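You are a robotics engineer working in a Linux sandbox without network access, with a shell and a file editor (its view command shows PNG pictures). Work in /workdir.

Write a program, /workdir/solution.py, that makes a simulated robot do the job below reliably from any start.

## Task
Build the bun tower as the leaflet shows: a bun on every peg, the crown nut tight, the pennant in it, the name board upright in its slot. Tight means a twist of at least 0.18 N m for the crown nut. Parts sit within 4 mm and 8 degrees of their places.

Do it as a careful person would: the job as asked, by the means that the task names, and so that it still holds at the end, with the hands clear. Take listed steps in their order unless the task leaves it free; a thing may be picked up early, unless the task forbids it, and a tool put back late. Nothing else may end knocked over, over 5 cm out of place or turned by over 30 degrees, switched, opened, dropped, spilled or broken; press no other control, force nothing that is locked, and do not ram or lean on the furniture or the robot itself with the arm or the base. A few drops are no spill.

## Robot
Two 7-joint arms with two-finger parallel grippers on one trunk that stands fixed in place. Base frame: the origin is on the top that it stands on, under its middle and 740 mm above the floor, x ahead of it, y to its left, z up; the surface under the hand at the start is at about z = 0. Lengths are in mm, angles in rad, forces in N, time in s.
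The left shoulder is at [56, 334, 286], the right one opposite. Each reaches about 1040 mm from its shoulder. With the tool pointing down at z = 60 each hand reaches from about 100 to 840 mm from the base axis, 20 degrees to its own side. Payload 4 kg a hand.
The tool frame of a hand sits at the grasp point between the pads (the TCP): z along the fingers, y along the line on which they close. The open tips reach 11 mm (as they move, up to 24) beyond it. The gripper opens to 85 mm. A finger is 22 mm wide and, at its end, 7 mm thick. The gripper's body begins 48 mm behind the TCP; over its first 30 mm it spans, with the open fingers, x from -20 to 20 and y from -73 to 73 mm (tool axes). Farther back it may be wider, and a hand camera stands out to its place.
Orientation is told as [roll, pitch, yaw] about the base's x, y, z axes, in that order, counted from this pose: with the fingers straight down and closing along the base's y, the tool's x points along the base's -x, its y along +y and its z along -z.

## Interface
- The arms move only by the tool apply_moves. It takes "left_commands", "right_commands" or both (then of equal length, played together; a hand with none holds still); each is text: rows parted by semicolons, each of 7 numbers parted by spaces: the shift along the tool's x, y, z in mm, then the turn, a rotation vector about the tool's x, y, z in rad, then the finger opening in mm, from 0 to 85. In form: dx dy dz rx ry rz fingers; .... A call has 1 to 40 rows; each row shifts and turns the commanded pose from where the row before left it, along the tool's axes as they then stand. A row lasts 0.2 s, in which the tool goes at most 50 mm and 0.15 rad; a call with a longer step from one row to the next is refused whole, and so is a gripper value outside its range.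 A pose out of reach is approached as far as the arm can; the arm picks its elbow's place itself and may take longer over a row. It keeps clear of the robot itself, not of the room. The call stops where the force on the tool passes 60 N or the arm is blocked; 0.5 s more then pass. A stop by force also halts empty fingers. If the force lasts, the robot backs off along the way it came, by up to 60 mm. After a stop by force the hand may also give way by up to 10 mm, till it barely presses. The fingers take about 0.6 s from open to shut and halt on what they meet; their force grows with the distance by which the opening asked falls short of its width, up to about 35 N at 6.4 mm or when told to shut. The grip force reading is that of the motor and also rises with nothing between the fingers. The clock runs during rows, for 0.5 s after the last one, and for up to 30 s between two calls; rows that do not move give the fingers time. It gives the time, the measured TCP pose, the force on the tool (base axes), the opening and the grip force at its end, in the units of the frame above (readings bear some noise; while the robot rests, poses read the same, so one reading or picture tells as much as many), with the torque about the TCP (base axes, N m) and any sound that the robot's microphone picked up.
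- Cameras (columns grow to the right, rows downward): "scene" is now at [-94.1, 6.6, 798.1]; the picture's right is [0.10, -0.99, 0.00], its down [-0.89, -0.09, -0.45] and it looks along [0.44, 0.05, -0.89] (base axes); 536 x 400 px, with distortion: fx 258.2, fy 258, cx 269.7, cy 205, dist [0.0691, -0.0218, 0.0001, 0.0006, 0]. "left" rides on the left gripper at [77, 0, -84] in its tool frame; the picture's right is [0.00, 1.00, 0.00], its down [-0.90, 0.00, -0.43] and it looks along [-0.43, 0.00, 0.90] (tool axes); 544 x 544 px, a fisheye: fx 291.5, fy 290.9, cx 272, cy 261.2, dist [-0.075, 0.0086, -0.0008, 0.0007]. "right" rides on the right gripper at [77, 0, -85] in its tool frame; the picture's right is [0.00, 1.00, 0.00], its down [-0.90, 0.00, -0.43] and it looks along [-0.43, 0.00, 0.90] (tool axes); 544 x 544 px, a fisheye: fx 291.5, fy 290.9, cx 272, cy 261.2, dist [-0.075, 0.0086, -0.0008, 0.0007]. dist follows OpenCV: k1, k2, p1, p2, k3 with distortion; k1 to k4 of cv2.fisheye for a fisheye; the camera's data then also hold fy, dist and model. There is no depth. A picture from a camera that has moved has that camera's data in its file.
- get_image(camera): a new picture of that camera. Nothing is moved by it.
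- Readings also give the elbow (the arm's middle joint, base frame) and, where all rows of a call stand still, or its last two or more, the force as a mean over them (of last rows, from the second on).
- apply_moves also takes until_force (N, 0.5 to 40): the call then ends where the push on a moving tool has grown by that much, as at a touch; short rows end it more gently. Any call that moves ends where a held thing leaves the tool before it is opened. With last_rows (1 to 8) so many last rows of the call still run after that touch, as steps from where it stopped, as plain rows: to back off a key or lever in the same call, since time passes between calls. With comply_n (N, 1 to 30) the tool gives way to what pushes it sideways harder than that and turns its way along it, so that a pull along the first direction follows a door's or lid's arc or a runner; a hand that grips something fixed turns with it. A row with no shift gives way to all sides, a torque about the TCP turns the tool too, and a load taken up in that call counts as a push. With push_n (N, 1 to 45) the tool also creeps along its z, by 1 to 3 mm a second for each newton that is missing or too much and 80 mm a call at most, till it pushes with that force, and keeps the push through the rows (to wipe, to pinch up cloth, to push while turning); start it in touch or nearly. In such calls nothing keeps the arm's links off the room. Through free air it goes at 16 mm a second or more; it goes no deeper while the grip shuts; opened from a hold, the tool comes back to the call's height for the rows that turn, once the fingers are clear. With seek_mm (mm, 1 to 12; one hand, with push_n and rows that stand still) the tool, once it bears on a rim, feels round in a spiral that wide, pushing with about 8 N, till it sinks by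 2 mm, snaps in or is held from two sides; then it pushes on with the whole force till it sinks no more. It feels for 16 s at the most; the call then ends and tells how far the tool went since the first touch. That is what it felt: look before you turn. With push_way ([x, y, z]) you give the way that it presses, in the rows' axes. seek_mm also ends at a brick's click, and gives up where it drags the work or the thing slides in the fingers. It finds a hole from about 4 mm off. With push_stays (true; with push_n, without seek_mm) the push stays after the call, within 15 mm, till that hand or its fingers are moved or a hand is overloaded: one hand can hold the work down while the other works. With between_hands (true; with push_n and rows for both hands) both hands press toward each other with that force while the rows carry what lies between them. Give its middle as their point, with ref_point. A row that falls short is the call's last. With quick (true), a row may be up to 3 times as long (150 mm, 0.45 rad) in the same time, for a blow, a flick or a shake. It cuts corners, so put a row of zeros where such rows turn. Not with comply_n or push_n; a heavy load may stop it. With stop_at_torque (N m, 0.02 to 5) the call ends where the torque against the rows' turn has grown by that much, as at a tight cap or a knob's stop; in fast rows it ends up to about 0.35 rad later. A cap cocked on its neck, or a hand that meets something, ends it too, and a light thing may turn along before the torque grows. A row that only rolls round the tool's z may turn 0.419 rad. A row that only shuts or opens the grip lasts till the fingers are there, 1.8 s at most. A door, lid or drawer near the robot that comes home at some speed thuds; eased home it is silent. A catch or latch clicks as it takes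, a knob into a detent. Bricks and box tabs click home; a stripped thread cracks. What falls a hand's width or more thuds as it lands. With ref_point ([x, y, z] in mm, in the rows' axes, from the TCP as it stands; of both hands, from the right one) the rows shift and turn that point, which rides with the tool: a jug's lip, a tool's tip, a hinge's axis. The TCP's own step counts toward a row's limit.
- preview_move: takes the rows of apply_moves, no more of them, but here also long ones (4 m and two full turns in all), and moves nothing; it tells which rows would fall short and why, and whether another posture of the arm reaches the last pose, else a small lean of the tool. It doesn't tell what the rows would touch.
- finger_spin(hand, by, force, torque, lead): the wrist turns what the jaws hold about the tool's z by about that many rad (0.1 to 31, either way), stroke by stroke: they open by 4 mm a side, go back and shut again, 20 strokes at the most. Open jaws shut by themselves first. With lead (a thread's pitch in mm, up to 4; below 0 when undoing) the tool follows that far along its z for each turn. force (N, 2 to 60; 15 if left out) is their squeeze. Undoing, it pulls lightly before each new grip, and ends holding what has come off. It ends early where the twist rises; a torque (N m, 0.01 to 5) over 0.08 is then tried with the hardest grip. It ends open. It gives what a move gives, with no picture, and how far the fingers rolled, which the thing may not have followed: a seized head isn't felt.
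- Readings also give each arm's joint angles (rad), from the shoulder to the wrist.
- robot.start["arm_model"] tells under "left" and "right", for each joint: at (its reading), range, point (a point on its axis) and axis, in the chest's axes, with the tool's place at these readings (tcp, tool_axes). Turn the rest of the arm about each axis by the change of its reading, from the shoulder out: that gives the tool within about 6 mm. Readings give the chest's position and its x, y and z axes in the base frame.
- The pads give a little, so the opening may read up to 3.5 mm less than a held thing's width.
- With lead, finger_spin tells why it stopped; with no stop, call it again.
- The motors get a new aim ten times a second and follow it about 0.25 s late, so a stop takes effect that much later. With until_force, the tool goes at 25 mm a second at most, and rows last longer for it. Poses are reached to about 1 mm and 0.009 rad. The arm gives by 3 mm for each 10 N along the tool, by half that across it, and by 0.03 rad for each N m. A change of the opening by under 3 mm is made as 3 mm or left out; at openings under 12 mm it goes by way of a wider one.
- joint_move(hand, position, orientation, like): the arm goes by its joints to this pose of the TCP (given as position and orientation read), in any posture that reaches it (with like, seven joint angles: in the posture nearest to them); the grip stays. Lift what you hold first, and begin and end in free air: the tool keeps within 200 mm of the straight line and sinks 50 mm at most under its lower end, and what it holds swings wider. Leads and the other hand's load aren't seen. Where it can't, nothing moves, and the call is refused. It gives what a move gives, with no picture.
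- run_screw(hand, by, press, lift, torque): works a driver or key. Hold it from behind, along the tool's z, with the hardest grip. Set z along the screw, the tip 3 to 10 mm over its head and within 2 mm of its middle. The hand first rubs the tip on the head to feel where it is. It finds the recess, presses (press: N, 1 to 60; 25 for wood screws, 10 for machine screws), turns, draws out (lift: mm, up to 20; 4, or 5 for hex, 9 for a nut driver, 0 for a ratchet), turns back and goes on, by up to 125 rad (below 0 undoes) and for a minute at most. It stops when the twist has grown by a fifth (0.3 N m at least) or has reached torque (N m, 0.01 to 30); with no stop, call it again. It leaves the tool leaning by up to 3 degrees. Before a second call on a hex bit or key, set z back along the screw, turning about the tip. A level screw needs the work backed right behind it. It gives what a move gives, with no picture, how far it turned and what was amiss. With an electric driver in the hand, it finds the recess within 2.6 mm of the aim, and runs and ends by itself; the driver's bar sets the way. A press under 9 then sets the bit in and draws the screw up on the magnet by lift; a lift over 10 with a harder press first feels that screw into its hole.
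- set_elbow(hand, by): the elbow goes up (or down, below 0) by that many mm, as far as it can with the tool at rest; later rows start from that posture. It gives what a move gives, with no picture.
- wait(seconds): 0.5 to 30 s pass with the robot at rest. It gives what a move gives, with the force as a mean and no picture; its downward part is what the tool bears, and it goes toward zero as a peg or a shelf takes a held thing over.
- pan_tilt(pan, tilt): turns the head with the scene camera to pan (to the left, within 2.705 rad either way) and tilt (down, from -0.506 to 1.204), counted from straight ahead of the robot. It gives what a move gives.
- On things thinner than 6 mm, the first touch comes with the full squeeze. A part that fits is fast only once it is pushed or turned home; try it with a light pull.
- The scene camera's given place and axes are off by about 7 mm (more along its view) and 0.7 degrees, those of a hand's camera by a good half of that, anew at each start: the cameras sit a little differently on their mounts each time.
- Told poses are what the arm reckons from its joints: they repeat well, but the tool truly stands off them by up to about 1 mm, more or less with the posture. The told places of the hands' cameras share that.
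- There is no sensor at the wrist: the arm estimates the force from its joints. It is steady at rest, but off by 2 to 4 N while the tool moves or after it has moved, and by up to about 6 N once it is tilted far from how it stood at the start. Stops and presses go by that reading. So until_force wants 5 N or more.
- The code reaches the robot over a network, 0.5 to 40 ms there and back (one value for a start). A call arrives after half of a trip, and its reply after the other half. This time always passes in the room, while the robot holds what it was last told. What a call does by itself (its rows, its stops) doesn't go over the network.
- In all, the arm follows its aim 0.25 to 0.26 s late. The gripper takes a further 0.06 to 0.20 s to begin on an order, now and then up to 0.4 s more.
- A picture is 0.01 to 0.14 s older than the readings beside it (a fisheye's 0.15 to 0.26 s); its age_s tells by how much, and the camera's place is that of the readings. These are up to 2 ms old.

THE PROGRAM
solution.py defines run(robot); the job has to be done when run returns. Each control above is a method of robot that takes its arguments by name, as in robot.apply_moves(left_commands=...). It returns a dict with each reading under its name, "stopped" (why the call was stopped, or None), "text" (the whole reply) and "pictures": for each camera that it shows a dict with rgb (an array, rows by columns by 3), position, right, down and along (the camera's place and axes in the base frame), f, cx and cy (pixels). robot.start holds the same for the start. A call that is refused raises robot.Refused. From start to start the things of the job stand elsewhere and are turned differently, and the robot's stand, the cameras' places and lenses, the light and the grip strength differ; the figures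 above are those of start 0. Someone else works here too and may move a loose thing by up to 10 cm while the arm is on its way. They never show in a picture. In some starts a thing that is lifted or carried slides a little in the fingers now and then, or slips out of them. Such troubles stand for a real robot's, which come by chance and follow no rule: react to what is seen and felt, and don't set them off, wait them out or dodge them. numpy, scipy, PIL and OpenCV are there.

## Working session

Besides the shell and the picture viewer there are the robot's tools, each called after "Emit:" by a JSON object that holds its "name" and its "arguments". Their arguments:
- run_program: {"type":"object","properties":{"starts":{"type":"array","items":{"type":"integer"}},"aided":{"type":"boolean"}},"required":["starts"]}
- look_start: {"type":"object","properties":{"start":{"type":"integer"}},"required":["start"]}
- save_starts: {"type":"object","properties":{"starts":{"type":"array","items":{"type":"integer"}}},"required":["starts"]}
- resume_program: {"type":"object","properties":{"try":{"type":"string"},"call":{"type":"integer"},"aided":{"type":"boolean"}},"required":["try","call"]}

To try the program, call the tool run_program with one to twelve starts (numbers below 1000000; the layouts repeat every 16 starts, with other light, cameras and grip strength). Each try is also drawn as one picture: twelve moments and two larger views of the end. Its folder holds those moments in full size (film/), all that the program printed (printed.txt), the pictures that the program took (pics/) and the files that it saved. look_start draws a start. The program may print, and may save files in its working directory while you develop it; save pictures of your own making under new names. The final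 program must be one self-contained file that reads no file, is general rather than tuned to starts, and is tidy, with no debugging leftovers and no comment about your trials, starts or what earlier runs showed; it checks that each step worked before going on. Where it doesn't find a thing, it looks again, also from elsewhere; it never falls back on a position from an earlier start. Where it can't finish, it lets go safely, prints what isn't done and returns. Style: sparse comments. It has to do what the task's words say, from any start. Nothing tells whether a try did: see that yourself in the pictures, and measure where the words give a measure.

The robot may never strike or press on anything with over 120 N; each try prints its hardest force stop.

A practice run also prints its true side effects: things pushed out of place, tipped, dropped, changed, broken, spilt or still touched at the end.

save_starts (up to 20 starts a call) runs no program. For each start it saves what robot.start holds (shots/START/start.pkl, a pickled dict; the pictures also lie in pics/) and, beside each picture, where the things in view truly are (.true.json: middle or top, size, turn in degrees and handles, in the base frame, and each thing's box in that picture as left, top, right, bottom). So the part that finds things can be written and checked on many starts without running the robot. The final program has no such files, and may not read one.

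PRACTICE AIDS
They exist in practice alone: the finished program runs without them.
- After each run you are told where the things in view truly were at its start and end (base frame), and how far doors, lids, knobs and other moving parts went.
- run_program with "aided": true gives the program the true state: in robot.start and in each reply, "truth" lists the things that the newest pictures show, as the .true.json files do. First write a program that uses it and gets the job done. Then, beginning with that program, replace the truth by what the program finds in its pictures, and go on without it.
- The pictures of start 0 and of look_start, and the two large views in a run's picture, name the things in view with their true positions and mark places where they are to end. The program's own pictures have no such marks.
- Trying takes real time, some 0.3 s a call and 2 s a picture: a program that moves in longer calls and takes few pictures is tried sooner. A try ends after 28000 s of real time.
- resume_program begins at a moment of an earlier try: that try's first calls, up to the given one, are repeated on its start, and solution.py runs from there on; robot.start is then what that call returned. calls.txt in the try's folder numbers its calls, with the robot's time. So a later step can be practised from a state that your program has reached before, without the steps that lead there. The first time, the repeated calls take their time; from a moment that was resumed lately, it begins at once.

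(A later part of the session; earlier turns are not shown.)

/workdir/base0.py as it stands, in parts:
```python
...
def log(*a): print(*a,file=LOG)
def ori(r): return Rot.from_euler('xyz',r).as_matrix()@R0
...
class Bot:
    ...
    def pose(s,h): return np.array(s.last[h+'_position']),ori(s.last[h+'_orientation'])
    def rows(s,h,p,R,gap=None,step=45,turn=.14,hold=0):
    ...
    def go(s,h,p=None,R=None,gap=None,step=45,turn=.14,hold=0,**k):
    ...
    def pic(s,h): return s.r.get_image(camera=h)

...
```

```bash
cd /workdir && cat dv.py && cat t2.py && cat base0.py && cat mont.py && ls runs runs/*
```

```text
import glob,json,pickle,os
for f in sorted(glob.glob('/workdir/src/p[0-8]_*.py')): exec(compile(open(f).read(),f,'exec'),globals())
def pic(f):
    f=f[:-4] if f.endswith('.png') else f
    d=json.load(open(f+'.json')); d['rgb']=cv2.imread(f+'.png')[...,::-1].copy(); return d
def V(f,mount=np.zeros(6)):
    d=pic(f); v=View(d,np.array(mount,float)); v.rgb=d['rgb']; return v
M0=np.array([6.19,2.71,4.37,-6.25,-0.06,0.91])
def overlay(v,sets,centre,half,size=420,pts=False):
    c=v.project(centre); r=max(half/v.pixel_size(centre),8); s=size/(2*r)
    A=np.array([[-s,0,size/2+s*c[0]],[0,-s,size/2+s*c[1]]])
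    im=cv2.warpAffine(v.rgb,A,(size,size),flags=cv2.INTER_CUBIC)
    for P,p,R in sets:
        if pts: q=P
        else: q=outline(v,P,p,R)[0]
        for u in v.project(q@R.T+p):
            u=A@[*u,1]
            if np.all(abs(u)<1e4): cv2.circle(im,(int(round(u[0])),int(round(u[1]))),1 if pts else 0,(0,255,255),-1)
    return im
def save(n,ims,cols=4):
    H=max(i.shape[0] for i in ims);W=max(i.shape[1] for i in ims)
    ims=[cv2.copyMakeBorder(i,0,H-i.shape[0],0,W-i.shape[1],0) for i in ims]
    while len(ims)%cols: ims.append(np.zeros_like(ims[0]))
    cv2.imwrite(n,np.vstack([np.hstack(ims[i:i+cols]) for i in range(0,len(ims),cols)])[...,::-1])
I=np.eye(3)
from dv import *
ims=[]
def show(f,cs,p,half,extra=[],**k):
    v=V('runs/'+f,M0); r=fit(v,cs,np.array(p,float),**k); print(f,r.position.round(2),round(r.share,2))
    ims.append(overlay(v,[(c.points,r.position,r.rotation) for c in cs]+[(e,r.position,r.rotation) for e in extra],r.position+[0,0,cs[0].points[:,2].mean()],half))
BUN=lathe((19,0),(21.5,3),(22.5,7),(22.3,12),(21,17),(18.5,22),(14.5,26.5),(9,29.7),(3,31))
ring=Contour(circle(11.5,28.5),'red','line',.08)
for f in ['006_start0/pics/028_right','006_start0/pics/026_right','004_start0/pics/049_right']:
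    if os.path.exists('runs/'+f+'.png'): show(f,[ring],[216,-65,0],32,[BUN],slack=(20,20,0,0,0,0))
NUT=[lathe((14.3,0),(14.3,12)),lathe((9,15),(9,32))]
for f in ['004_start0/pics/083_right','007_start0/pics/082_right','005_start0/pics/020_right']:
    show(f,[Contour(np.vstack(NUT),'gold')],[112,-149,0],26,NUT+[circle(9,32),circle(5,32),circle(11.5,15)])
BASE=lathe((92,0),(92,24))
for f in ['004_start0/pics/044_right','004_start0/pics/013_right','007_start0/pics/020_right']:
    show(f,[Contour(BASE,'red')],[394,-11,0],125,[circle(92,24),circle(11,70),circle(4,184)])
show('004_start0/pics/072_right',[Contour(lathe((64,0),(64,6)),'green')],[580,-403,0],75,[circle(64,6),circle(11,52),circle(4.3,52)])
show('004_start0/pics/053_right',[Contour(lathe((76,0),(76,6)),'gold')],[315,-244,0],90,[circle(11,52),circle(4.3,52)])
show('007_start0/pics/023_right',[Contour(lathe((76,0),(76,6)),'gold')],[315,-244,0],90,[circle(11,52),circle(4.3,52)])
save('v/a.png',ims)
import time
import numpy as np, cv2
from scipy.spatial.transform import Rotation as Rot
R0=np.diag([-1.,1.,-1.])
LOG=open('log.txt','w',buffering=1)
def log(*a): print(*a,file=LOG)
def ori(r): return Rot.from_euler('xyz',r).as_matrix()@R0
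def rpy(R): return Rot.from_matrix(R@R0).as_euler('xyz')
class Bot:
    def __init__(s,robot):
        s.r=robot; s.last=robot.start
        s.gap={h:85 for h in('left','right')}
        s.cmd={h:s.pose(h) for h in s.gap}
    def pose(s,h): return np.array(s.last[h+'_position']),ori(s.last[h+'_orientation'])
    def rows(s,h,p,R,gap=None,step=45,turn=.14,hold=0):
        p0,Ra=s.cmd[h]
        gap=s.gap[h] if gap is None else gap
        s.gap[h]=gap
        rv=Rot.from_matrix(Ra.T@R).as_rotvec()
        n=int(max(1,np.ceil(np.linalg.norm(p-p0)/step),np.ceil(np.linalg.norm(rv)/turn)))
        out=[];Rc=Ra
        for i in range(n):
            d=Rc.T@(p-p0)/n
            out.append(' '.join(f'{v:.5f}' for v in [*d,*(rv/n),gap]))
            Rc=Rc@Rot.from_rotvec(rv/n).as_matrix()
        s.cmd[h]=(p,R)
        return out+[f'0 0 0 0 0 0 {gap}']*hold
    def go(s,h,p=None,R=None,gap=None,step=45,turn=.14,hold=0,**k):
        p=s.cmd[h][0] if p is None else np.array(p,float); R=s.cmd[h][1] if R is None else R
        rows=s.rows(h,p,R,gap,step,turn,hold)
        for i in range(0,len(rows),40):
            t=time.time()
            s.last=s.r.apply_moves(**{h+'_commands':';'.join(rows[i:i+40])},**k)
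        q,Q=s.pose(h)
        log(h[0],np.round(p,1),'err',np.round(q-p,1),np.round(Rot.from_matrix(Q@R.T).as_rotvec()*1000).astype(int),'F',s.last[h+'_force'],'g',s.last[h+'_finger_gap'],s.last[h+'_finger_force'],(s.last['stopped'] or '')[:70],'M',s.last[h+'_moment'],'t',s.last['t'],round(time.time()-t,1))
        std=('position','orientation','force','moment','finger_gap','finger_force','joint angles','elbow')
        ex=[l for l in s.last['text'].split('\n') if not l.startswith(tuple(a+'_'+b+':' for a in('left','right') for b in std)+('chest','head','t:','left joints','right joints','left_mean','right_mean','stopped in'))]
        if ex: log('   ',ex)
        if s.last['stopped'] or np.linalg.norm(q-p)>4: s.cmd[h]=s.pose(h)
        return s.last
    def rel(s,h,d,**k): return s.go(h,s.cmd[h][0]+d,**k)
    def pic(s,h): return s.r.get_image(camera=h)

    def settle(s,h,p,R):
        p=np.array(p,float)
        s.go(h,p,R)
        for i in range(3):
            q,Q=s.pose(h)
            if np.linalg.norm((q-p)[:2])<.4 and Rot.from_matrix(Q@R.T).magnitude()<.004: break
            s.cmd[h]=(q,Q); s.go(h,p,R)
    def turn(s,h,p,y0,y1,lean):
        n=int(np.ceil(abs(y1-y0)/2.5)); p0=s.cmd[h][0]
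        for i in range(1,n+1): s.go(h,p0+(np.array(p)-p0)*i/n,ori([0,-lean,y0+(y1-y0)*i/n]))
import sys,cv2,numpy as np
# mont.py out scale cols rot files...
out,sc,cols,rot=sys.argv[1],float(sys.argv[2]),int(sys.argv[3]),int(sys.argv[4])
ims=[]
for f in sys.argv[5:]:
    crop=None
    if '@' in f: f,c=f.split('@'); crop=[int(v) for v in c.split(',')]
    im=cv2.imread(f)
    if crop: im=im[crop[1]:crop[3],crop[0]:crop[2]]
    if rot: im=im[::-1,::-1]
    im=cv2.resize(im,None,fx=sc,fy=sc,interpolation=cv2.INTER_CUBIC if sc>1 else cv2.INTER_AREA)
    cv2.putText(im,f.split('/')[-1][:-4],(3,14),0,.5,(255,255,0),1)
    ims.append(im)
H=max(i.shape[0] for i in ims);W=max(i.shape[1] for i in ims)
ims=[cv2.copyMakeBorder(i,0,H-i.shape[0],0,W-i.shape[1],0) for i in ims]
while len(ims)%cols: ims.append(np.zeros_like(ims[0]))
cv2.imwrite(out,np.vstack([np.hstack(ims[i:i+cols]) for i in range(0,len(ims),cols)]))
runs:
002_start1
003_start0
004_start0
005_start0
006_start0
007_start0
008_start0

runs/002_start1:
pics

runs/003_start0:
calls.txt
film
film.png
pics
printed.txt
solution.py

runs/004_start0:
calls.txt
film
film.png
pics
printed.txt
solution.py

runs/005_start0:
calls.txt
film
film.png
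log.txt
pics
printed.txt
solution.py

runs/006_start0:
calls.txt
film
film.png
log.txt
pics
printed.txt
solution.py

runs/007_start0:
calls.txt
film
film.png
log.txt
pics
printed.txt
solution.py

runs/008_start0:
calls.txt
film
film.png
log.txt
pics
printed.txt
solution.py
```

View /workdir/start0/pics/000_scene.png

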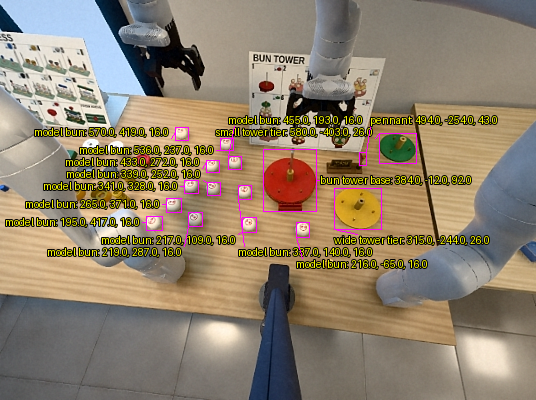

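```bash
cd /workdir && ls start0/pics shots/3 shots/3/pics && cat shots/3/pics/*scene*.true.json | head -c 3500; echo; cat runs/007_start0/solution.py | tail -60; cat runs/007_start0/log.txt | cut -c1-220 | tail -40; nproc; free -g
```

```text
shots/3:
pics
start.pkl

shots/3/pics:
000_left.json
000_left.png
000_left.true.json
000_right.json
000_right.png
000_right.true.json
000_scene.json
000_scene.png
000_scene.true.json

start0/pics:
000_left.json
000_left.png
000_right.json
000_right.png
000_scene.json
000_scene.png
{"time_s": 0.0, "things": [{"name": "bun tower base", "centre": [195.0, -65.0, 92.0], "size": [184.0, 205.0, 184.0], "yaw": -84.0, "tilt": 0, "foot_top_z": [0.0, 184.0], "box": [245, 177, 301, 239]}, {"name": "wide tower tier", "centre": [271.0, -305.0, 26.0], "size": [152.0, 152.0, 52.0], "yaw": -87.0, "tilt": 0, "foot_top_z": [0.0, 52.0], "box": [317, 158, 361, 198]}, {"name": "small tower tier", "centre": [471.0, -399.0, 26.0], "size": [128.0, 128.0, 52.0], "yaw": -85.0, "tilt": 0, "foot_top_z": [0.0, 52.0], "box": [333, 112, 369, 142]}, {"name": "model bun", "centre": [61.0, 172.0, 16.0], "size": [46.0, 44.0, 31.0], "yaw": -4.0, "tilt": 0, "foot_top_z": [0.0, 31.0], "box": [195, 250, 211, 265]}, {"name": "model bun", "centre": [425.0, -105.0, 16.0], "size": [46.0, 44.0, 31.0], "yaw": 31.0, "tilt": 0, "foot_top_z": [0.0, 31.0], "box": [268, 139, 281, 152]}, {"name": "model bun", "centre": [231.0, 138.0, 16.0], "size": [46.0, 44.0, 31.0], "yaw": 74.0, "tilt": 0, "foot_top_z": [0.0, 31.0], "box": [204, 198, 218, 211]}, {"name": "model bun", "centre": [326.0, 343.0, 16.0], "size": [46.0, 44.0, 31.0], "yaw": -172.0, "tilt": 0, "foot_top_z": [0.0, 31.0], "box": [139, 180, 155, 194]}, {"name": "model bun", "centre": [400.0, 8.0, 16.0], "size": [46.0, 44.0,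 31.0], "yaw": -33.0, "tilt": 0, "foot_top_z": [0.0, 31.0], "box": [238, 149, 251, 162]}, {"name": "model bun", "centre": [354.0, 118.0, 16.0], "size": [46.0, 44.0, 31.0], "yaw": -15.0, "tilt": 0, "foot_top_z": [0.0, 31.0], "box": [207, 164, 221, 178]}, {"name": "model bun", "centre": [458.0, 338.0, 16.0], "size": [46.0, 44.0, 31.0], "yaw": -64.0, "tilt": 0, "foot_top_z": [0.0, 31.0], "box": [142, 146, 157, 159]}, {"name": "model bun", "centre": [216.0, 339.0, 16.0], "size": [46.0, 44.0, 31.0], "yaw": -26.0, "tilt": 0, "foot_top_z": [0.0, 31.0], "box": [139, 210, 156, 224]}, {"name": "model bun", "centre": [489.0, 152.0, 16.0], "size": [46.0, 44.0, 31.0], "yaw": 67.0, "tilt": 0, "foot_top_z": [0.0, 31.0], "box": [196, 133, 209, 146]}, {"name": "model bun", "centre": [208.0, 227.0, 16.0], "size": [46.0, 44.0, 31.0], "yaw": 179.0, "tilt": 0, "foot_top_z": [0.0, 31.0], "box": [176, 207, 191, 222]}, {"name": "model bun", "centre": [465.0, 263.0, 16.0], "size": [46.0, 44.0, 31.0], "yaw": 54.0, "tilt": 0, "foot_top_z": [0.0, 31.0], "box": [164, 142, 178, 155]}, {"name": "model bun", "centre": [380.0, 261.0, 16.0], "size": [46.0, 44.0, 31.0], "yaw": -58.0, "tilt": 0, "foot_top_z": [0.0, 31.0], "box": [165, 163, 179, 177]}, {"name": "pennant", "centre": [437.0, -305.0, 43.0], "size": [52.0, 13.0, 71.0], "yaw": -3.0, "tilt": 1, "foot_top_z": [7.0, 79.0], "box": [329, 124, 336, 139]}]}
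        p=s.cmd[h][0] if p is None else np.array(p,float); R=s.cmd[h][1] if R is None else R
        rows=s.rows(h,p,R,gap,step,turn,hold)
        for i in range(0,len(rows),40):
            t=time.time()
            s.last=s.r.apply_moves(**{h+'_commands':';'.join(rows[i:i+40])},**k)
        q,Q=s.pose(h)
        log(h[0],np.round(p,1),'err',np.round(q-p,1),np.round(Rot.from_matrix(Q@R.T).as_rotvec()*1000).astype(int),'F',s.last[h+'_force'],'g',s.last[h+'_finger_gap'],s.last[h+'_finger_force'],(s.last['stopped'] or '')[:70],'M',s.last[h+'_moment'],'t',s.last['t'],round(time.time()-t,1))
        std=('position','orientation','force','moment','finger_gap','finger_force','joint angles','elbow')
        ex=[l for l in s.last['text'].split('\n') if not l.startswith(tuple(a+'_'+b+':' for a in('left','right') for b in std)+('chest','head','t:','left joints','right joints','left_mean','right_mean','stopped in'))]
        if ex: log('   ',ex)
        if s.last['stopped'] or np.linalg.norm(q-p)>4: s.cmd[h]=s.pose(h)
        return s.last
    def rel(s,h,d,**k): return s.go(h,s.cmd[h][0]+d,**k)
    def pic(s,h): return s.r.get_image(camera=h)

    def settle(s,h,p,R):
        p=np.array(p,float)
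        s.go(h,p,R)
        for i in range(3):
            q,Q=s.pose(h)
            if np.linalg.norm((q-p)[:2])<.4 and Rot.from_matrix(Q@R.T).magnitude()<.004: break
            s.cmd[h]=(q,Q); s.go(h,p,R)
    def turn(s,h,p,y0,y1,lean):
        n=int(np.ceil(abs(y1-y0)/2.5)); p0=s.cmd[h][0]
        for i in range(1,n+1): s.go(h,p0+(np.array(p)-p0)*i/n,ori([0,-lean,y0+(y1-y0)*i/n]))
def run(robot):
    b=Bot(robot)
    h='right'
    D=ori([0,0,0]); X=Rot.from_euler('x',1.3).as_matrix()
    A=np.array([394.4,-11.1]); th=np.radians(5.2)
    def at(r,a,z): return np.array([*(A+r*np.array([np.cos(th+a),np.sin(th+a)])),z])
    b.go('left',[380,90,420],ori([-1.4,0,0]))if 0 else None
    # bun with 2.5 mm offset
    b.go(h,[216,-65,120],D,gap=62); b.go(h,[216,-65,26]); b.go(h,gap=0); b.go(h,[216,-65,120])
    P=at(65,np.radians(144),120)+[2.5,0,0]; R=ori([0,0,-.5]); b.go(h,P,R); b.pic(h); b.settle(h,P-[0,0,55],R); b.pic(h)
    b.go(h,P-[0,0,80],step=2,until_force=8); b.pic(h); b.go(h,gap=58); b.pic(h); b.go(h,P); b.pic(h)
    # wide tier
    L=.45; R=ori([0,-L,-1.2]); T=np.array([315.2,-244.1,52-13])-12*R[:,2]
    b.go(h,[280,-100,160]); b.go(h,T+[0,0,100],R,gap=45); b.pic(h); b.settle(h,T,R); b.go(h,gap=0); b.pic(h); b.go(h,T+[0,0,100]); b.pic(h)
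    b.go(h,[330,-160,330]); b.go(h,[420,-120,430],X@R)
    b.go('left',[450,80,390],ori([-1.4,0,0])); b.pic('left'); b.go('left',[400,400,350],D)
    off=T-[315.2,-244.1,0]
    b.go(h,at(0,0,230)+off,R); b.pic(h); b.settle(h,at(0,0,190)+off,R); b.pic(h)
    b.go(h,at(0,0,160)+off,step=2,until_force=8); b.go(h,at(0,0,110)+off,step=5,until_force=8); b.go(h,at(0,0,60)+off,step=5,until_force=8); b.pic(h)
    b.go(h,gap=45); b.rel(h,-R[:,2]*60); b.rel(h,[0,0,150]); b.pic(h)
    # small tier
    R=ori([0,-L,.5]); T=np.array([580,-403,52-13])-12*R[:,2]; off=T-[580,-403,0]
    b.go(h,[500,-350,280],ori([0,0,-.6])); R=ori([0,-L,-.7]); T=np.array([580,-403,52-13])-12*R[:,2]; off=T-[580,-403,0]
    b.go(h,T+[0,0,100],R); b.pic(h); b.settle(h,T,R); b.go(h,gap=0); b.pic(h); b.go(h,T+[0,0,100]); b.go(h,[480,-350,290])
    b.go(h,at(0,0,230)+off,R); b.pic(h); b.settle(h,at(0,0,190)+off+[2,0,0],R)
    b.go(h,at(0,0,160)+off+[2,0,0],step=2,until_force=8); b.go(h,at(0,0,112)+off,step=5,until_force=8); b.pic(h)
    b.go(h,gap=45); b.rel(h,-R[:,2]*60); b.rel(h,[0,0,80]); b.pic(h)
    # nut
    R=ori([0,-.45,-1.9]); N=np.array([112.2,-148.7,0]); T=N+[0,0,24]-14*R[:,2]
    b.go(h,[250,-100,280],R); b.go(h,T+[0,0,80]); b.pic(h); b.settle(h,T,R); b.go(h,gap=0); b.pic(h); b.go(h,T+[0,0,100]); b.pic(h)
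    b.go(h,[300,-160,330]); b.go(h,[400,-60,430],X@R)
    b.go('left',[430,50,390],ori([-1.4,0,0])); b.pic('left'); b.go('left',[400,400,350],D)
    off=T-N; b.go(h,[380,-260,300],R); b.go(h,np.array([340,-280,10])+off); b.go(h,np.array([340,-280,-5])+off,step=2,until_force=6); b.go(h,gap=45); b.rel(h,[0,0,80])
    R=ori([0,0,-1.9]); b.go(h,[340,-280,110],R); b.pic(h); b.settle(h,[340,-280,30],R); b.go(h,gap=0); b.pic(h); b.go(h,[340,-280,270]); b.pic(h)
    b.go(h,at(0,0,260),R); b.pic(h); b.settle(h,at(0,0,220),R); b.pic(h); b.go(h,at(0,0,195),step=1.5,until_force=6); b.pic(h)
r [ 576.  -399.6  149.8] err [-0.5 -0.5  0.3] [0 0 2] F [-0.4, -1.9, -1.0] g 22.0 35.0  M [0.13, 0.09, -0.06] t 60.6 1.5
r [ 480. -350.  290.] err [-0.9 -0.6  0.2] [-1 -2  4] F [1.4, -1.4, 0.9] g 22.0 35.2  M [0.24, 0.23, -0.11] t 62.1 1.6
r [390.4  -7.7 279.8] err [-0.7  0.1 -0. ] [-4 -2  2] F [0.2, -1.6, -0.5] g 22.0 35.2  M [0.18, 0.06, 0.05] t 64.2 2.9
r [392.4  -7.7 239.8] err [-1.1 -0.5  0.1] [-3 -3  3] F [0.3, -2.2, 0.7] g 22.0 34.6  M [0.28, 0.13, 0.02] t 64.9 0.9
r [392.4  -7.7 239.8] err [ 0.9  0.3 -0.1] [ 7  1 -7] F [-0.4, -2.0, 0.6] g 22.0 35.1  M [0.3, 0.07, 0.02] t 65.6 0.9
r [392.4  -7.7 239.8] err [-0.5 -0.1  0.2] [-2 -1  5] F [-0.4, -2.6, -0.1] g 22.0 34.7  M [0.36, 0.07, -0.07] t 66.3 0.7
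r [392.4  -7.7 239.8] err [ 0.7 -0.3  0.2] [-3  0  2] F [-0.9, -2.0, 0.1] g 22.0 34.5  M [0.22, -0.03, 0.0] t 67.0 1.2
r [392.4  -7.7 209.8] err [-1.2 -0.4 22. ] [-3  0  4] F [-1.2, -2.0, 1.1] g 22.0 35.0 stopped in row 7 (right hand): the force on the tool changed by as muc M [0.22, 0.14, 0.01] t 69.0 3.2
r [390.4  -7.7 161.8] err [ 0.9 -0.4 70.1] [0 0 0] F [-3.2, -2.0, 0.7] g 22.0 34.3 stopped in row 2 (right hand): the force on the tool changed by as muc M [0.14, 0.0, 0.06] t 70.0 2.5
r [391.3  -8.1 231.9] err [ 1.1  0.2 -0.2] [-1  1  0] F [-1.7, -2.0, 0.8] g 44.8 0.2  M [0.22, -0.08, 0.16] t 70.9 2.4
r [371.3   8.7 285.9] err [1.  0.5 0.3] [ 4  2 -5] F [-1.6, -1.5, 0.7] g 44.8 0.1  M [0.17, -0.12, 0.08] t 71.8 0.8
r [371.3   8.7 365.9] err [1.9 0.7 0.3] [ 5  3 -5] F [-0.2, -1.7, -0.1] g 44.8 0.0  M [0.09, -0.04, -0.12] t 72.7 0.8
r [ 250. -100.  280.] err [0.7 0.9 0.1] [ 5 -2 -6] F [-0.5, -1.4, -0.6] g 44.8 0.0  M [0.06, 0.05, 0.05] t 75.2 2.8
r [ 114.2 -142.9  116.6] err [0.2 1.1 0.3] [ 1  0 -2] F [0.5, -4.0, 0.8] g 44.8 0.1  M [0.64, 0.09, -0.15] t 76.8 1.6
r [ 114.2 -142.9   36.6] err [0.4 1.3 0.5] [ 2  1 -3] F [0.4, -1.4, 1.1] g 44.8 0.1  M [0.19, 0.12, -0.1] t 77.9 0.9
r [ 114.2 -142.9   36.6] err [-0.4  0.  -0.8] [ 3 -1 -4] F [-0.2, -2.4, 1.2] g 44.8 0.0  M [0.44, 0.01, -0.02] t 78.6 0.6
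r [ 114.2 -142.9   36.6] err [0.5 0.2 0.6] [-6 -1  4] F [-0.6, -1.7, 1.8] g 44.8 0.1  M [0.28, 0.02, -0.01] t 79.3 0.6
r [ 114.2 -142.9   36.6] err [ 0.2  0.  -0.2] [ 3  1 -3] F [0.1, -2.0, 1.8] g 44.8 0.1  M [0.27, -0.03, -0.1] t 80.0 0.6
r [ 114.2 -142.9   36.6] err [0.5 2.  3.2] [ 6 -4 -3] F [0.6, 0.5, 8.0] g 17.9 34.6  M [0.24, -0.09, -0.02] t 81.1 1.5
r [ 114.2 -142.9  136.6] err [ 0.  -0.3  0.6] [ 3  1 -5] F [-0.6, -1.9, -1.3] g 17.9 35.6  M [0.18, -0.06, -0.01] t 82.3 4.0
r [ 300. -160.  330.] err [-0.1 -1.  -0.2] [ 3  1 -3] F [-0.1, -1.6, 0.3] g 17.9 35.0  M [0.25, 0.01, 0.02] t 84.2 2.9
r [400. -60. 430.] err [ 1.  -1.2 -0.2] [ 2  4 -4] F [3.0, 0.9, -0.6] g 17.9 34.9  M [-0.19, 0.21, 0.13] t 86.7 3.8
l [430.  50. 390.] err [-2.   0.5  2.4] [ 2  3 -3] F [0.5, -0.1, 1.6] g 85.1 0.1  M [0.12, 0.3, -0.06] t 89.2 4.1
l [400. 400. 350.] err [-0.8  0.3  1.6] [-7  0  0] F [-0.4, -0.5, -0.2] g 85.1 0.0  M [0.15, 0.05, -0.13] t 91.7 6.9
r [ 380. -260.  300.] err [-0.3 -1.2 -1.3] [ 1  2 -5] F [-0.4, -2.2, -0.4] g 17.9 34.4  M [0.37, -0.01, 0.03] t 94.3 5.9
r [ 342.  -274.2   46.6] err [-0.9  0.  -1.8] [ 2  1 -5] F [-2.1, -2.2, 1.0] g 17.9 34.3  M [0.41, -0.28, 0.16] t 96.0 3.1
r [ 342.  -274.2   31.6] err [-0.3  0.   8.5] [ 1  1 -6] F [-1.4, -2.8, 1.3] g 17.9 34.6 stopped in row 5 (right hand): the force on the tool changed by as muc M [0.47, -0.17, 0.04] t 97.6 2.5
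r [ 341.7 -274.2   40.1] err [0.  0.1 0. ] [0 0 0] F [-1.6, -3.0, 1.0] g 45.2 0.1  M [0.45, -0.16, 0.04] t 98.7 1.2
r [ 341.7 -274.2  120.1] err [ 0.2 -0.6 -0.2] [0 0 0] F [-1.3, -1.5, 0.3] g 45.2 0.0  M [0.14, -0.19, 0.01] t 100.4 1.3
r [ 340. -280.  110.] err [ 0.6 -0.2 -0.9] [-4 -2  8] F [1.3, -1.2, -0.9] g 45.2 0.0  M [0.09, 0.22, 0.04] t 101.7 3.0
r [ 340. -280.   30.] err [ 0.3 -0.4 -1. ] [3 3 8] F [-0.5, -2.0, 1.7] g 45.2 0.1  M [0.23, -0.13, -0.05] t 102.6 0.7
r [ 340. -280.   30.] err [-0.3  0.6  0. ] [-5  2 -1] F [-0.6, -0.7, 1.1] g 45.2 0.1  M [0.07, -0.11, -0.04] t 103.3 0.6
r [ 340. -280.   30.] err [ 0.  -0.5  0.1] [ 5 -8 -1] F [0.1, -1.6, -0.2] g 45.2 0.0  M [0.22, 0.15, -0.02] t 104.0 0.8
r [ 340. -280.   30.] err [-0.1  0.4  0.4] [-3  6 -1] F [0.4, -0.4, 0.2] g 45.2 0.1  M [0.11, 0.03, -0.06] t 104.8 1.5
r [ 340. -280.   30.] err [0.6 0.1 0.1] [-3  6 -2] F [0.7, -0.4, 0.9] g 27.7 35.2  M [0.03, 0.07, -0.03] t 106.4 3.8
r [ 340. -280.  270.] err [0.9 0.9 0.3] [-1  6 -2] F [1.7, -3.5, -0.6] g 27.7 34.4  M [0.35, 0.2, 0.01] t 108.1 2.9
r [394.4 -11.1 260. ] err [1.4 0.1 0.1] [-1  6 -2] F [0.5, -1.6, -1.9] g 27.7 35.6  M [0.15, 0.05, -0.08] t 110.8 4.7
r [394.4 -11.1 220. ] err [ 1.   0.  -0.5] [-1  6 -1] F [0.7, -1.8, 0.0] g 27.7 35.0  M [0.19, 0.1, -0.06] t 111.5 1.4
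r [394.4 -11.1 220. ] err [ 0.3 -0.2  0.3] [-1 -2 -1] F [1.5, -1.2, -1.1] g 27.7 34.8  M [0.22, 0.23, -0.04] t 112.4 1.5
r [394.4 -11.1 195. ] err [ 0.1 -0.8 19. ] [-1 -2 -1] F [0.7, -0.9, 2.0] g 27.7 34.3 stopped in row 7 (right hand): the force on the tool changed by as muc M [-0.05, 0.23, -0.04] t 114.3 5.9
2
               total        used        free      shared  buff/cache   available
Mem:               3           0           3           0           0           3
Swap:              0           0           0
```

```bash
cd /workdir && tail -8 runs/007_start0/calls.txt | cut -c1-200; tail -15 runs/008_start0/solution.py; cat runs/008_start0/log.txt | cut -c1-400; ls runs/007_start0/pics | tail -12
```

```text
97 108.1 s get_image
98 110.8 s apply_moves
99 110.8 s get_image
100 111.5 s apply_moves
101 112.4 s apply_moves
102 112.4 s get_image
103 114.3 s apply_moves
104 114.3 s get_image
        s.go(h,p,R)
        for i in range(3):
            q,Q=s.pose(h)
            if np.linalg.norm((q-p)[:2])<.4 and Rot.from_matrix(Q@R.T).magnitude()<.004: break
            s.cmd[h]=(q,Q); s.go(h,p,R)
    def turn(s,h,p,y0,y1,lean):
        n=int(np.ceil(abs(y1-y0)/2.5)); p0=s.cmd[h][0]
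        for i in range(1,n+1): s.go(h,p0+(np.array(p)-p0)*i/n,ori([0,-lean,y0+(y1-y0)*i/n]))
def run(robot):
    b=Bot(robot); h='right'; b.gap[h]=0
    def show(r):
        b.last=r
        log([l for l in r['text'].split('\n') if not l.startswith(('left','chest','head'))])
    for i in range(3):
        t=time.time(); show(robot.finger_spin(hand=h,by=12,force=20,torque=.25,lead=1.5)); log(time.time()-t); b.pic(h)
['t: 139.2', 'right_position: [395.7, -12.1, 210.4]', 'right_orientation: [0.0, 0.0, -2.949]', 'right_force: [0.7, -1.5, 1.2]', 'right_mean force: [0.71, -1.53, 1.23]', 'right_moment: [0.23, 0.12, 0.02]', 'right_finger_gap: 0.0', 'right_finger_force: 18.8', 'right_joint angles: [1.031, 0.464, 0.41, 1.609, -0.201, 1.11, -0.377]', 'right_elbow: [163.1, -170.0, 660.9]', 'fingers rolled: 4.189', 'stro
28.641115188598633
['t: 141.2', 'right_position: [395.7, -12.1, 210.4]', 'right_orientation: [0.0, 0.0, -2.949]', 'right_force: [0.7, -1.5, 1.2]', 'right_mean force: [0.69, -1.53, 1.25]', 'right_moment: [0.22, 0.11, 0.03]', 'right_finger_gap: 0.0', 'right_finger_force: 19.3', 'right_joint angles: [1.031, 0.464, 0.41, 1.609, -0.201, 1.11, -0.377]', 'right_elbow: [163.1, -170.0, 660.9]', 'fingers rolled: 0.0', 'stroke
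1.848888874053955
['t: 143.2', 'right_position: [395.7, -12.1, 210.4]', 'right_orientation: [0.0, 0.0, -2.949]', 'right_force: [0.7, -1.6, 1.3]', 'right_mean force: [0.68, -1.53, 1.26]', 'right_moment: [0.24, 0.11, 0.02]', 'right_finger_gap: 0.0', 'right_finger_force: 19.0', 'right_joint angles: [1.031, 0.464, 0.41, 1.609, -0.201, 1.11, -0.377]', 'right_elbow: [163.1, -170.0, 660.9]', 'fingers rolled: 0.0', 'stroke
1.8856923580169678
106_right.json
106_right.png
113_right.json
113_right.png
115_right.json
115_right.png
118_right.json
118_right.png
121_right.json
121_right.png
123_right.json
123_right.png
```

```bash
cd /workdir && cat base0.py > solution.py && cat >> solution.py <<'EOF'
def run(robot):
    b=Bot(robot); h='right'; b.gap[h]=0
    def show(tag,r):
        b.last=r; b.cmd[h]=b.pose(h)
        log(tag,[l.replace('right_','') for l in r['text'].split('\n') if not l.startswith(('left','chest','head','right_joint','right_elbow'))])
    def mv(rows,**k): show(rows[:30]+str(k),robot.apply_moves(right_commands=rows,**k))
    mv('0 0 0 0 0 0 0;0 0 0 0 0 0 0',push_n=6,seek_mm=4); b.pic(h)
    mv(';'.join(['0 0 0 0 0 -0.3 0']*6),push_n=5)
    for i in range(4):
        mv(';'.join(['0 0 0 0 0 0.3 0']*3),push_n=5)
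    b.pic(h)
    mv('0 0 -1 0 0 0 0;0 0 -1 0 0 0 0;0 0 -1 0 0 0 0;0 0 -1 0 0 0 0',until_force=6)
    b.pic(h)
EOF
```

```text
(no output)
```

Emit:
{"name": "resume_program", "arguments": {"try": "007_start0", "call": 104}}

```text
start 0: the program ran to its end; ended at 135 s after 10 calls; force stops 0; side effects: bt crown is still touched; picture: runs/009_start0/film.png
truly, at the start (base frame, mm): bun tower base middle [384.0, -12.0, 92.0], turned -85.0 degrees; wide tower tier middle [315.0, -244.0, 26.0], turned -62.0 degrees; small tower tier middle [580.0, -403.0, 26.0], turned 44.0 degrees; model bun middle [341.0, 328.0, 16.0], turned -162.0 degrees; model bun middle [217.0, 109.0, 16.0], turned -27.0 degrees; model bun middle [265.0, 371.0, 16.0], turned -176.0 degrees; model bun middle [337.0, 140.0, 16.0], turned 77.0 degrees; model bun middle [195.0, 417.0, 16.0], turned 80.0 degrees; model bun middle [455.0, 193.0, 16.0], turned -79.0 degrees; model bun middle [339.0, 252.0, 16.0], turned -21.0 degrees; model bun middle [219.0, 287.0, 16.0], turned -28.0 degrees; model bun middle [216.0, -65.0, 16.0], turned 177.0 degrees; model bun middle [433.0, 272.0, 16.0], turned -22.0 degrees; model bun middle [570.0, 419.0, 16.0], turned 172.0 degrees; model bun middle [536.0, 237.0, 16.0], turned -3.0 degrees; pennant middle [494.0, -254.0, 43.0], turned 4.0 degrees
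truly, at the end (base frame, mm): bun tower base middle [381.0, -11.0, 92.0], turned -82.0 degrees; wide tower tier middle [391.0, -10.0, 96.0], turned -59.0 degrees; small tower tier middle [391.0, -10.0, 148.0], turned 48.0 degrees; model bun middle [341.0, 328.0, 16.0], turned -162.0 degrees; model bun middle [217.0, 109.0, 16.0], turned -27.0 degrees; model bun middle [265.0, 371.0, 16.0], turned -176.0 degrees; model bun middle [337.0, 140.0, 16.0], turned 77.0 degrees; model bun middle [195.0, 417.0, 16.0], turned 80.0 degrees; model bun middle [455.0, 193.0, 16.0], turned -79.0 degrees; model bun middle [339.0, 252.0, 16.0], turned -21.0 degrees; model bun middle [219.0, 287.0, 16.0], turned -28.0 degrees; model bun middle [335.0, 20.0, 40.0], turned 153.0 degrees; model bun middle [433.0, 272.0, 16.0], turned -22.0 degrees; model bun middle [570.0, 419.0, 16.0], turned 172.0 degrees; model bun middle [536.0, 237.0, 16.0], turned -3.0 degrees; pennant middle [494.0, -254.0, 43.0], turned 4.0 degrees
```

```bash
cd /workdir && cat runs/009_start0/log.txt | cut -c1-900; ls runs/009_start0/pics
```

```text
0 0 0 0 0 0 0;0 0 0 0 0 0 0{'push_n': 6, 'seek_mm': 4} ['t: 123.5', 'position: [395.3, -9.8, 209.5]', 'orientation: [-0.003, -0.004, -1.899]', 'force: [2.3, -4.0, 0.7]', 'mean force: [0.54, -1.43, 5.43]', 'moment: [0.36, 0.23, -0.07]', 'finger_gap: 25.8', 'finger_force: 34.8', "right joints allow a turn about the tool's z of: [4.538, -3.491]", 'the right tool went since the first touch: [0.4, 1.5, -4.6]', 'stopped in row 2 (right hand): it sank and bears again, or is held from two sides; the commanded pose is now the measured one']
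0 0 0 0 0 -0.3 0;0 0 0 0 0 -0.{'push_n': 5} ['t: 126.8', 'position: [395.4, -9.3, 207.0]', 'orientation: [-0.005, 0.007, -0.103]', 'force: [1.4, -2.9, 2.1]', 'moment: [0.06, 0.02, -0.29]', 'finger_gap: 25.8', 'finger_force: 34.6', "right joints allow a turn about the tool's z of: [6.283, -1.745]"]
0 0 0 0 0 0.3 0;0 0 0 0 0 0.3 {'push_n': 5} ['t: 128.6', 'position: [397.1, -6.1, 206.7]', 'orientation: [0.002, 0.003, -0.993]', 'force: [4.6, 2.4, 3.8]', 'moment: [0.31, -0.24, 0.03]', 'finger_gap: 25.8', 'finger_force: 35.1', "right joints allow a turn about the tool's z of: [5.411, -2.618]"]
0 0 0 0 0 0.3 0;0 0 0 0 0 0.3 {'push_n': 5} ['t: 130.5', 'position: [397.9, -7.8, 206.7]', 'orientation: [0.002, 0.002, -1.894]', 'force: [6.6, 1.0, 5.9]', 'moment: [0.13, 0.01, -0.06]', 'finger_gap: 25.8', 'finger_force: 35.0', "right joints allow a turn about the tool's z of: [4.538, -3.491]"]
0 0 0 0 0 0.3 0;0 0 0 0 0 0.3 {'push_n': 5} ['t: 132.3', 'position: [398.9, -10.9, 206.3]', 'orientation: [0.004, 0.0, -2.796]', 'force: [6.9, -4.0, 5.1]', 'moment: [0.08, 0.08, 0.05]', 'finger_gap: 25.8', 'finger_force: 34.7', "right joints allow a turn about the tool's z of: [3.665, -4.538]"]
0 0 0 0 0 0.3 0;0 0 0 0 0 0.3 {'push_n': 5} ['t: 134.2', 'position: [395.2, -12.1, 205.9]', 'orientation: [0.005, -0.004, 2.587]', 'force: [1.5, -9.7, 3.0]', 'moment: [0.34, 0.13, -0.09]', 'finger_gap: 25.8', 'finger_force: 35.4', "right joints allow a turn about the tool's z of: [2.793, -5.411]"]
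0 0 -1 0 0 0 0;0 0 -1 0 0 0 0;{'until_force': 6} ['t: 135.5', 'position: [395.2, -11.9, 205.9]', 'orientation: [0.005, -0.002, 2.587]', 'force: [1.3, -8.2, -2.3]', 'moment: [0.37, 0.05, -0.1]', 'finger_gap: 25.8', 'finger_force: 34.7', "right joints allow a turn about the tool's z of: [2.793, -5.411]"]
125_right.json
125_right.png
128_right.json
128_right.png
135_right.json
135_right.png
137_right.json
137_right.png
```

```bash
cd /workdir && python3 mont.py v/a.png 2 3 1 runs/007_start0/pics/123_right.png@150,130,400,380 runs/009_start0/pics/125_right.png@150,130,400,380 runs/009_start0/pics/128_right.png@150,130,400,380 runs/009_start0/pics/135_right.png@150,130,400,380 runs/009_start0/pics/137_right.png@150,130,400,380 runs/007_start0/pics/115_right.png@150,130,400,380
```

```text
(no output)
```

View /workdir/v/a.png

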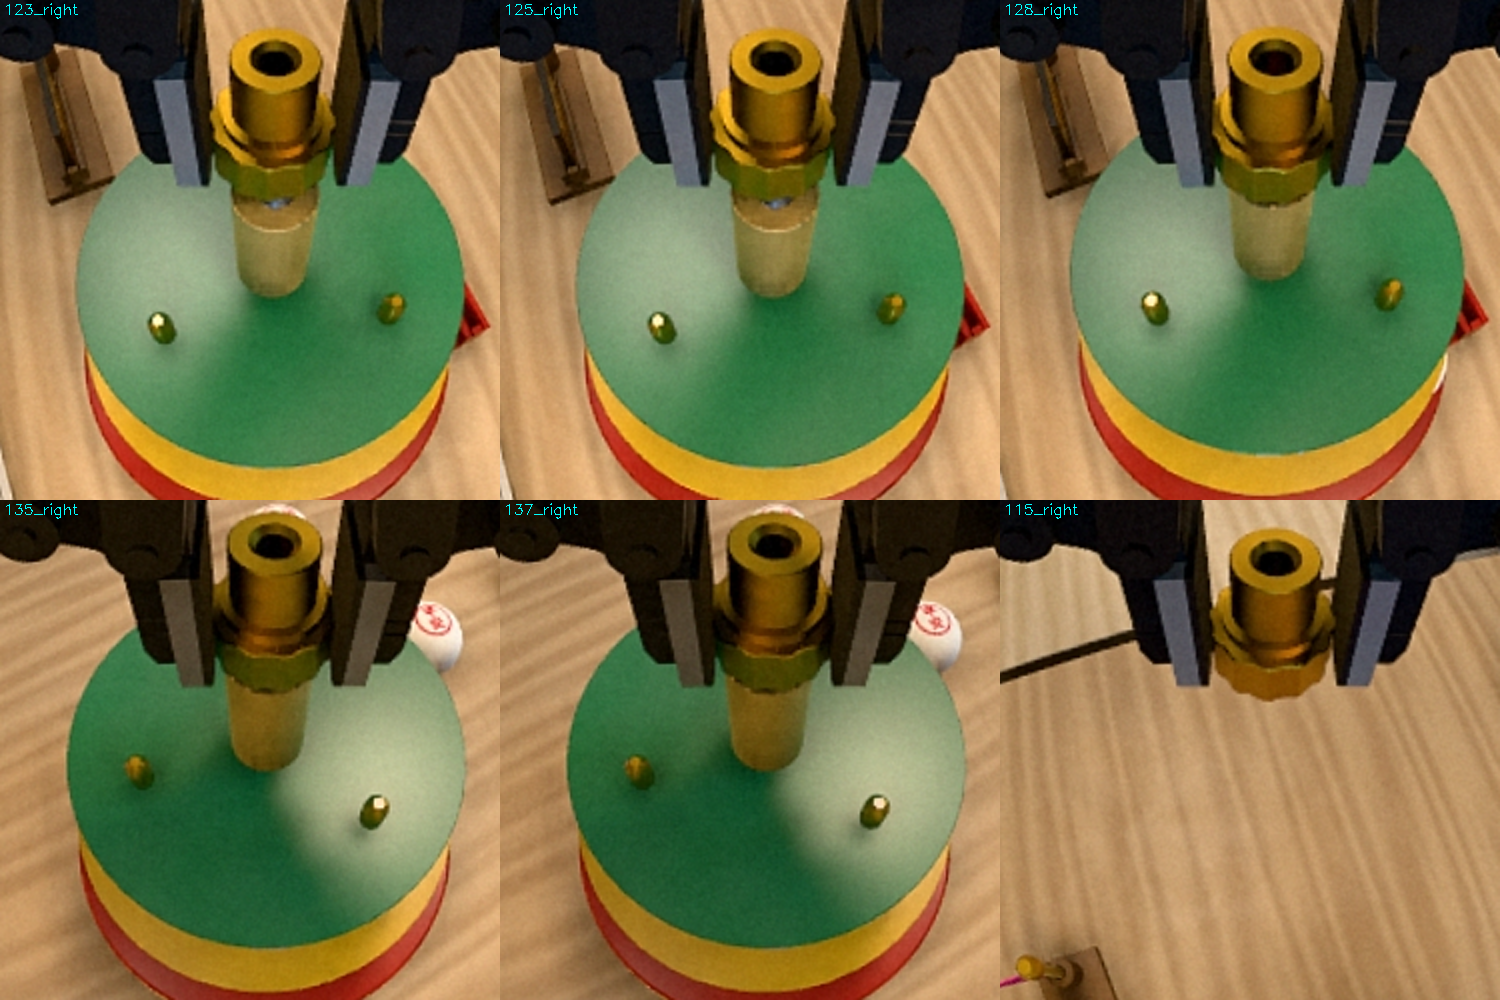

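```bash
cd /workdir && tail -4 runs/009_start0/calls.txt; cat base0.py > solution.py && cat >> solution.py <<'EOF'
def run(robot):
    b=Bot(robot); h='right'; b.gap[h]=0
    def show(tag,r):
        b.last=r; b.cmd[h]=b.pose(h)
        log(tag,[l.replace('right_','') for l in r['text'].split('\n') if not l.startswith(('left','chest','head','right_joint','right_elbow'))])
    def mv(rows,**k): show(rows[:30]+str(k),robot.apply_moves(right_commands=rows,**k))
    mv('0 0 0 0 0 0 40;0 0 0 0 0 0 40;0 0 0 0 0 0 40'); b.pic(h)
    b.gap[h]=40
    p=b.cmd[h][0]
    b.go(h,[392,-10,p[2]],ori([0,0,-2.2])); b.go(h,None,ori([0,0,-1])); b.pic(h)
    for i in range(5):
        r=robot.finger_spin(hand=h,by=6.2,force=15,torque=.25,lead=1.25)
        show('spin',r); b.pic(h)
EOF
```

```text
111 134.2 s apply_moves
112 134.2 s get_image
113 135.5 s apply_moves
114 135.5 s get_image
```

Emit:
{"name": "resume_program", "arguments": {"try": "009_start0", "call": 114}}

```text
start 0: the program ran to its end; ended at 300 s after 15 calls; force stops 0; side effects: none; picture: runs/010_start0/film.png
truly, at the start (base frame, mm): bun tower base middle [384.0, -12.0, 92.0], turned -85.0 degrees; wide tower tier middle [315.0, -244.0, 26.0], turned -62.0 degrees; small tower tier middle [580.0, -403.0, 26.0], turned 44.0 degrees; model bun middle [341.0, 328.0, 16.0], turned -162.0 degrees; model bun middle [217.0, 109.0, 16.0], turned -27.0 degrees; model bun middle [265.0, 371.0, 16.0], turned -176.0 degrees; model bun middle [337.0, 140.0, 16.0], turned 77.0 degrees; model bun middle [195.0, 417.0, 16.0], turned 80.0 degrees; model bun middle [455.0, 193.0, 16.0], turned -79.0 degrees; model bun middle [339.0, 252.0, 16.0], turned -21.0 degrees; model bun middle [219.0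, 287.0, 16.0], turned -28.0 degrees; model bun middle [216.0, -65.0, 16.0], turned 177.0 degrees; model bun middle [433.0, 272.0, 16.0], turned -22.0 degrees; model bun middle [570.0, 419.0, 16.0], turned 172.0 degrees; model bun middle [536.0, 237.0, 16.0], turned -3.0 degrees; pennant middle [494.0, -254.0, 43.0], turned 4.0 degrees
truly, at the end (base frame, mm): bun tower base middle [381.0, -12.0, 92.0], turned -82.0 degrees; wide tower tier middle [392.0, -11.0, 96.0], turned -59.0 degrees; small tower tier middle [391.0, -10.0, 148.0], turned 48.0 degrees; model bun middle [341.0, 328.0, 16.0], turned -162.0 degrees; model bun middle [217.0, 109.0, 16.0], turned -27.0 degrees; model bun middle [265.0, 371.0, 16.0], turned -176.0 degrees; model bun middle [337.0, 140.0, 16.0], turned 77.0 degrees; model bun middle [195.0, 417.0, 16.0], turned 80.0 degrees; model bun middle [455.0, 193.0, 16.0], turned -79.0 degrees; model bun middle [339.0, 252.0, 16.0], turned -21.0 degrees; model bun middle [219.0, 287.0, 16.0], turned -28.0 degrees; model bun middle [335.0, 20.0, 40.0], turned 153.0 degrees; model bun middle [433.0, 272.0, 16.0], turned -22.0 degrees; model bun middle [570.0, 419.0, 16.0], turned 172.0 degrees; model bun middle [536.0, 237.0, 16.0], turned -3.0 degrees; pennant middle [494.0, -254.0, 43.0], turned 4.0 degrees
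```

```bash
cd /workdir && cat runs/010_start0/log.txt | cut -c1-900; ls runs/010_start0/pics
```

```text
0 0 0 0 0 0 40;0 0 0 0 0 0 40;{} ['t: 138.4', 'position: [395.0, -10.9, 205.9]', 'orientation: [0.004, -0.004, 2.588]', 'force: [-0.4, -2.6, 0.1]', 'mean force: [-0.22, -2.45, 0.21]', 'moment: [0.25, -0.07, -0.17]', 'finger_gap: 40.3', 'finger_force: 0.2', "right joints allow a turn about the tool's z of: [2.793, -5.411]"]
r [392.  -10.  205.9] err [-0.6  2.5  2.1] [-3  0 -1] F [0.9, -1.1, 1.2] g 40.3 0.0  M [0.09, 0.2, 0.02] t 141.1 2.3
r [392.  -10.  205.9] err [-0.1  3.   2.5] [-3  4  2] F [0.1, -1.5, 0.5] g 40.3 0.1  M [0.14, 0.11, -0.05] t 143.4 2.0
spin ['t: 167.0', 'position: [391.6, -9.6, 207.2]', 'orientation: [0.002, 0.004, 2.218]', 'force: [1.1, -2.1, 1.0]', 'mean force: [1.15, -2.35, 0.89]', 'moment: [0.32, 0.17, -0.03]', 'finger_gap: 42.2', 'finger_force: 0.0', 'fingers rolled: 6.196', 'strokes: 3']
spin ['t: 200.5', 'position: [391.9, -10.1, 206.5]', 'orientation: [0.009, 0.007, 2.312]', 'force: [-0.3, -0.6, 0.9]', 'mean force: [-0.24, -0.71, 0.84]', 'moment: [0.07, -0.06, -0.02]', 'finger_gap: 42.2', 'finger_force: 0.1', 'fingers rolled: 6.196', 'strokes: 4']
spin ['t: 233.6', 'position: [391.8, -9.6, 204.8]', 'orientation: [0.012, 0.014, 2.396]', 'force: [0.4, -0.7, -0.7]', 'mean force: [0.43, -0.64, -0.58]', 'moment: [0.09, 0.02, 0.03]', 'finger_gap: 42.2', 'finger_force: 0.2', 'fingers rolled: 6.196', 'strokes: 4']
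spin ['t: 267.1', 'position: [391.3, -9.1, 204.0]', 'orientation: [0.019, 0.012, 2.477]', 'force: [-0.1, -0.8, 0.5]', 'mean force: [-0.06, -0.82, 0.51]', 'moment: [0.01, 0.0, 0.0]', 'finger_gap: 42.6', 'finger_force: 0.0', 'fingers rolled: 6.196', 'strokes: 4']
spin ['t: 299.8', 'position: [392.0, -9.3, 203.2]', 'orientation: [0.03, 0.013, 2.564]', 'force: [1.1, -0.6, 0.7]', 'mean force: [1.06, -0.51, 0.72]', 'moment: [-0.04, 0.21, -0.06]', 'finger_gap: 39.1', 'finger_force: 0.1', 'fingers rolled: 6.196', 'strokes: 4']
138_right.json
138_right.png
141_right.json
141_right.png
144_right.json
144_right.png
147_right.json
147_right.png
150_right.json
150_right.png
153_right.json
153_right.png
156_right.json
156_right.png
159_right.json
159_right.png
```

```bash
cd /workdir && python3 mont.py v/a.png 2 3 1 runs/010_start0/pics/138_right.png@150,130,400,380 runs/010_start0/pics/144_right.png@150,130,400,380 runs/010_start0/pics/147_right.png@150,130,400,380 runs/010_start0/pics/150_right.png@150,130,400,380 runs/010_start0/pics/156_right.png@150,130,400,380 runs/010_start0/pics/159_right.png@150,130,400,380; tail -5 runs/010_start0/calls.txt
```

```text
125 233.6 s get_image
126 267.1 s finger_spin
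127 267.1 s get_image
128 299.8 s finger_spin
129 299.8 s get_image
```

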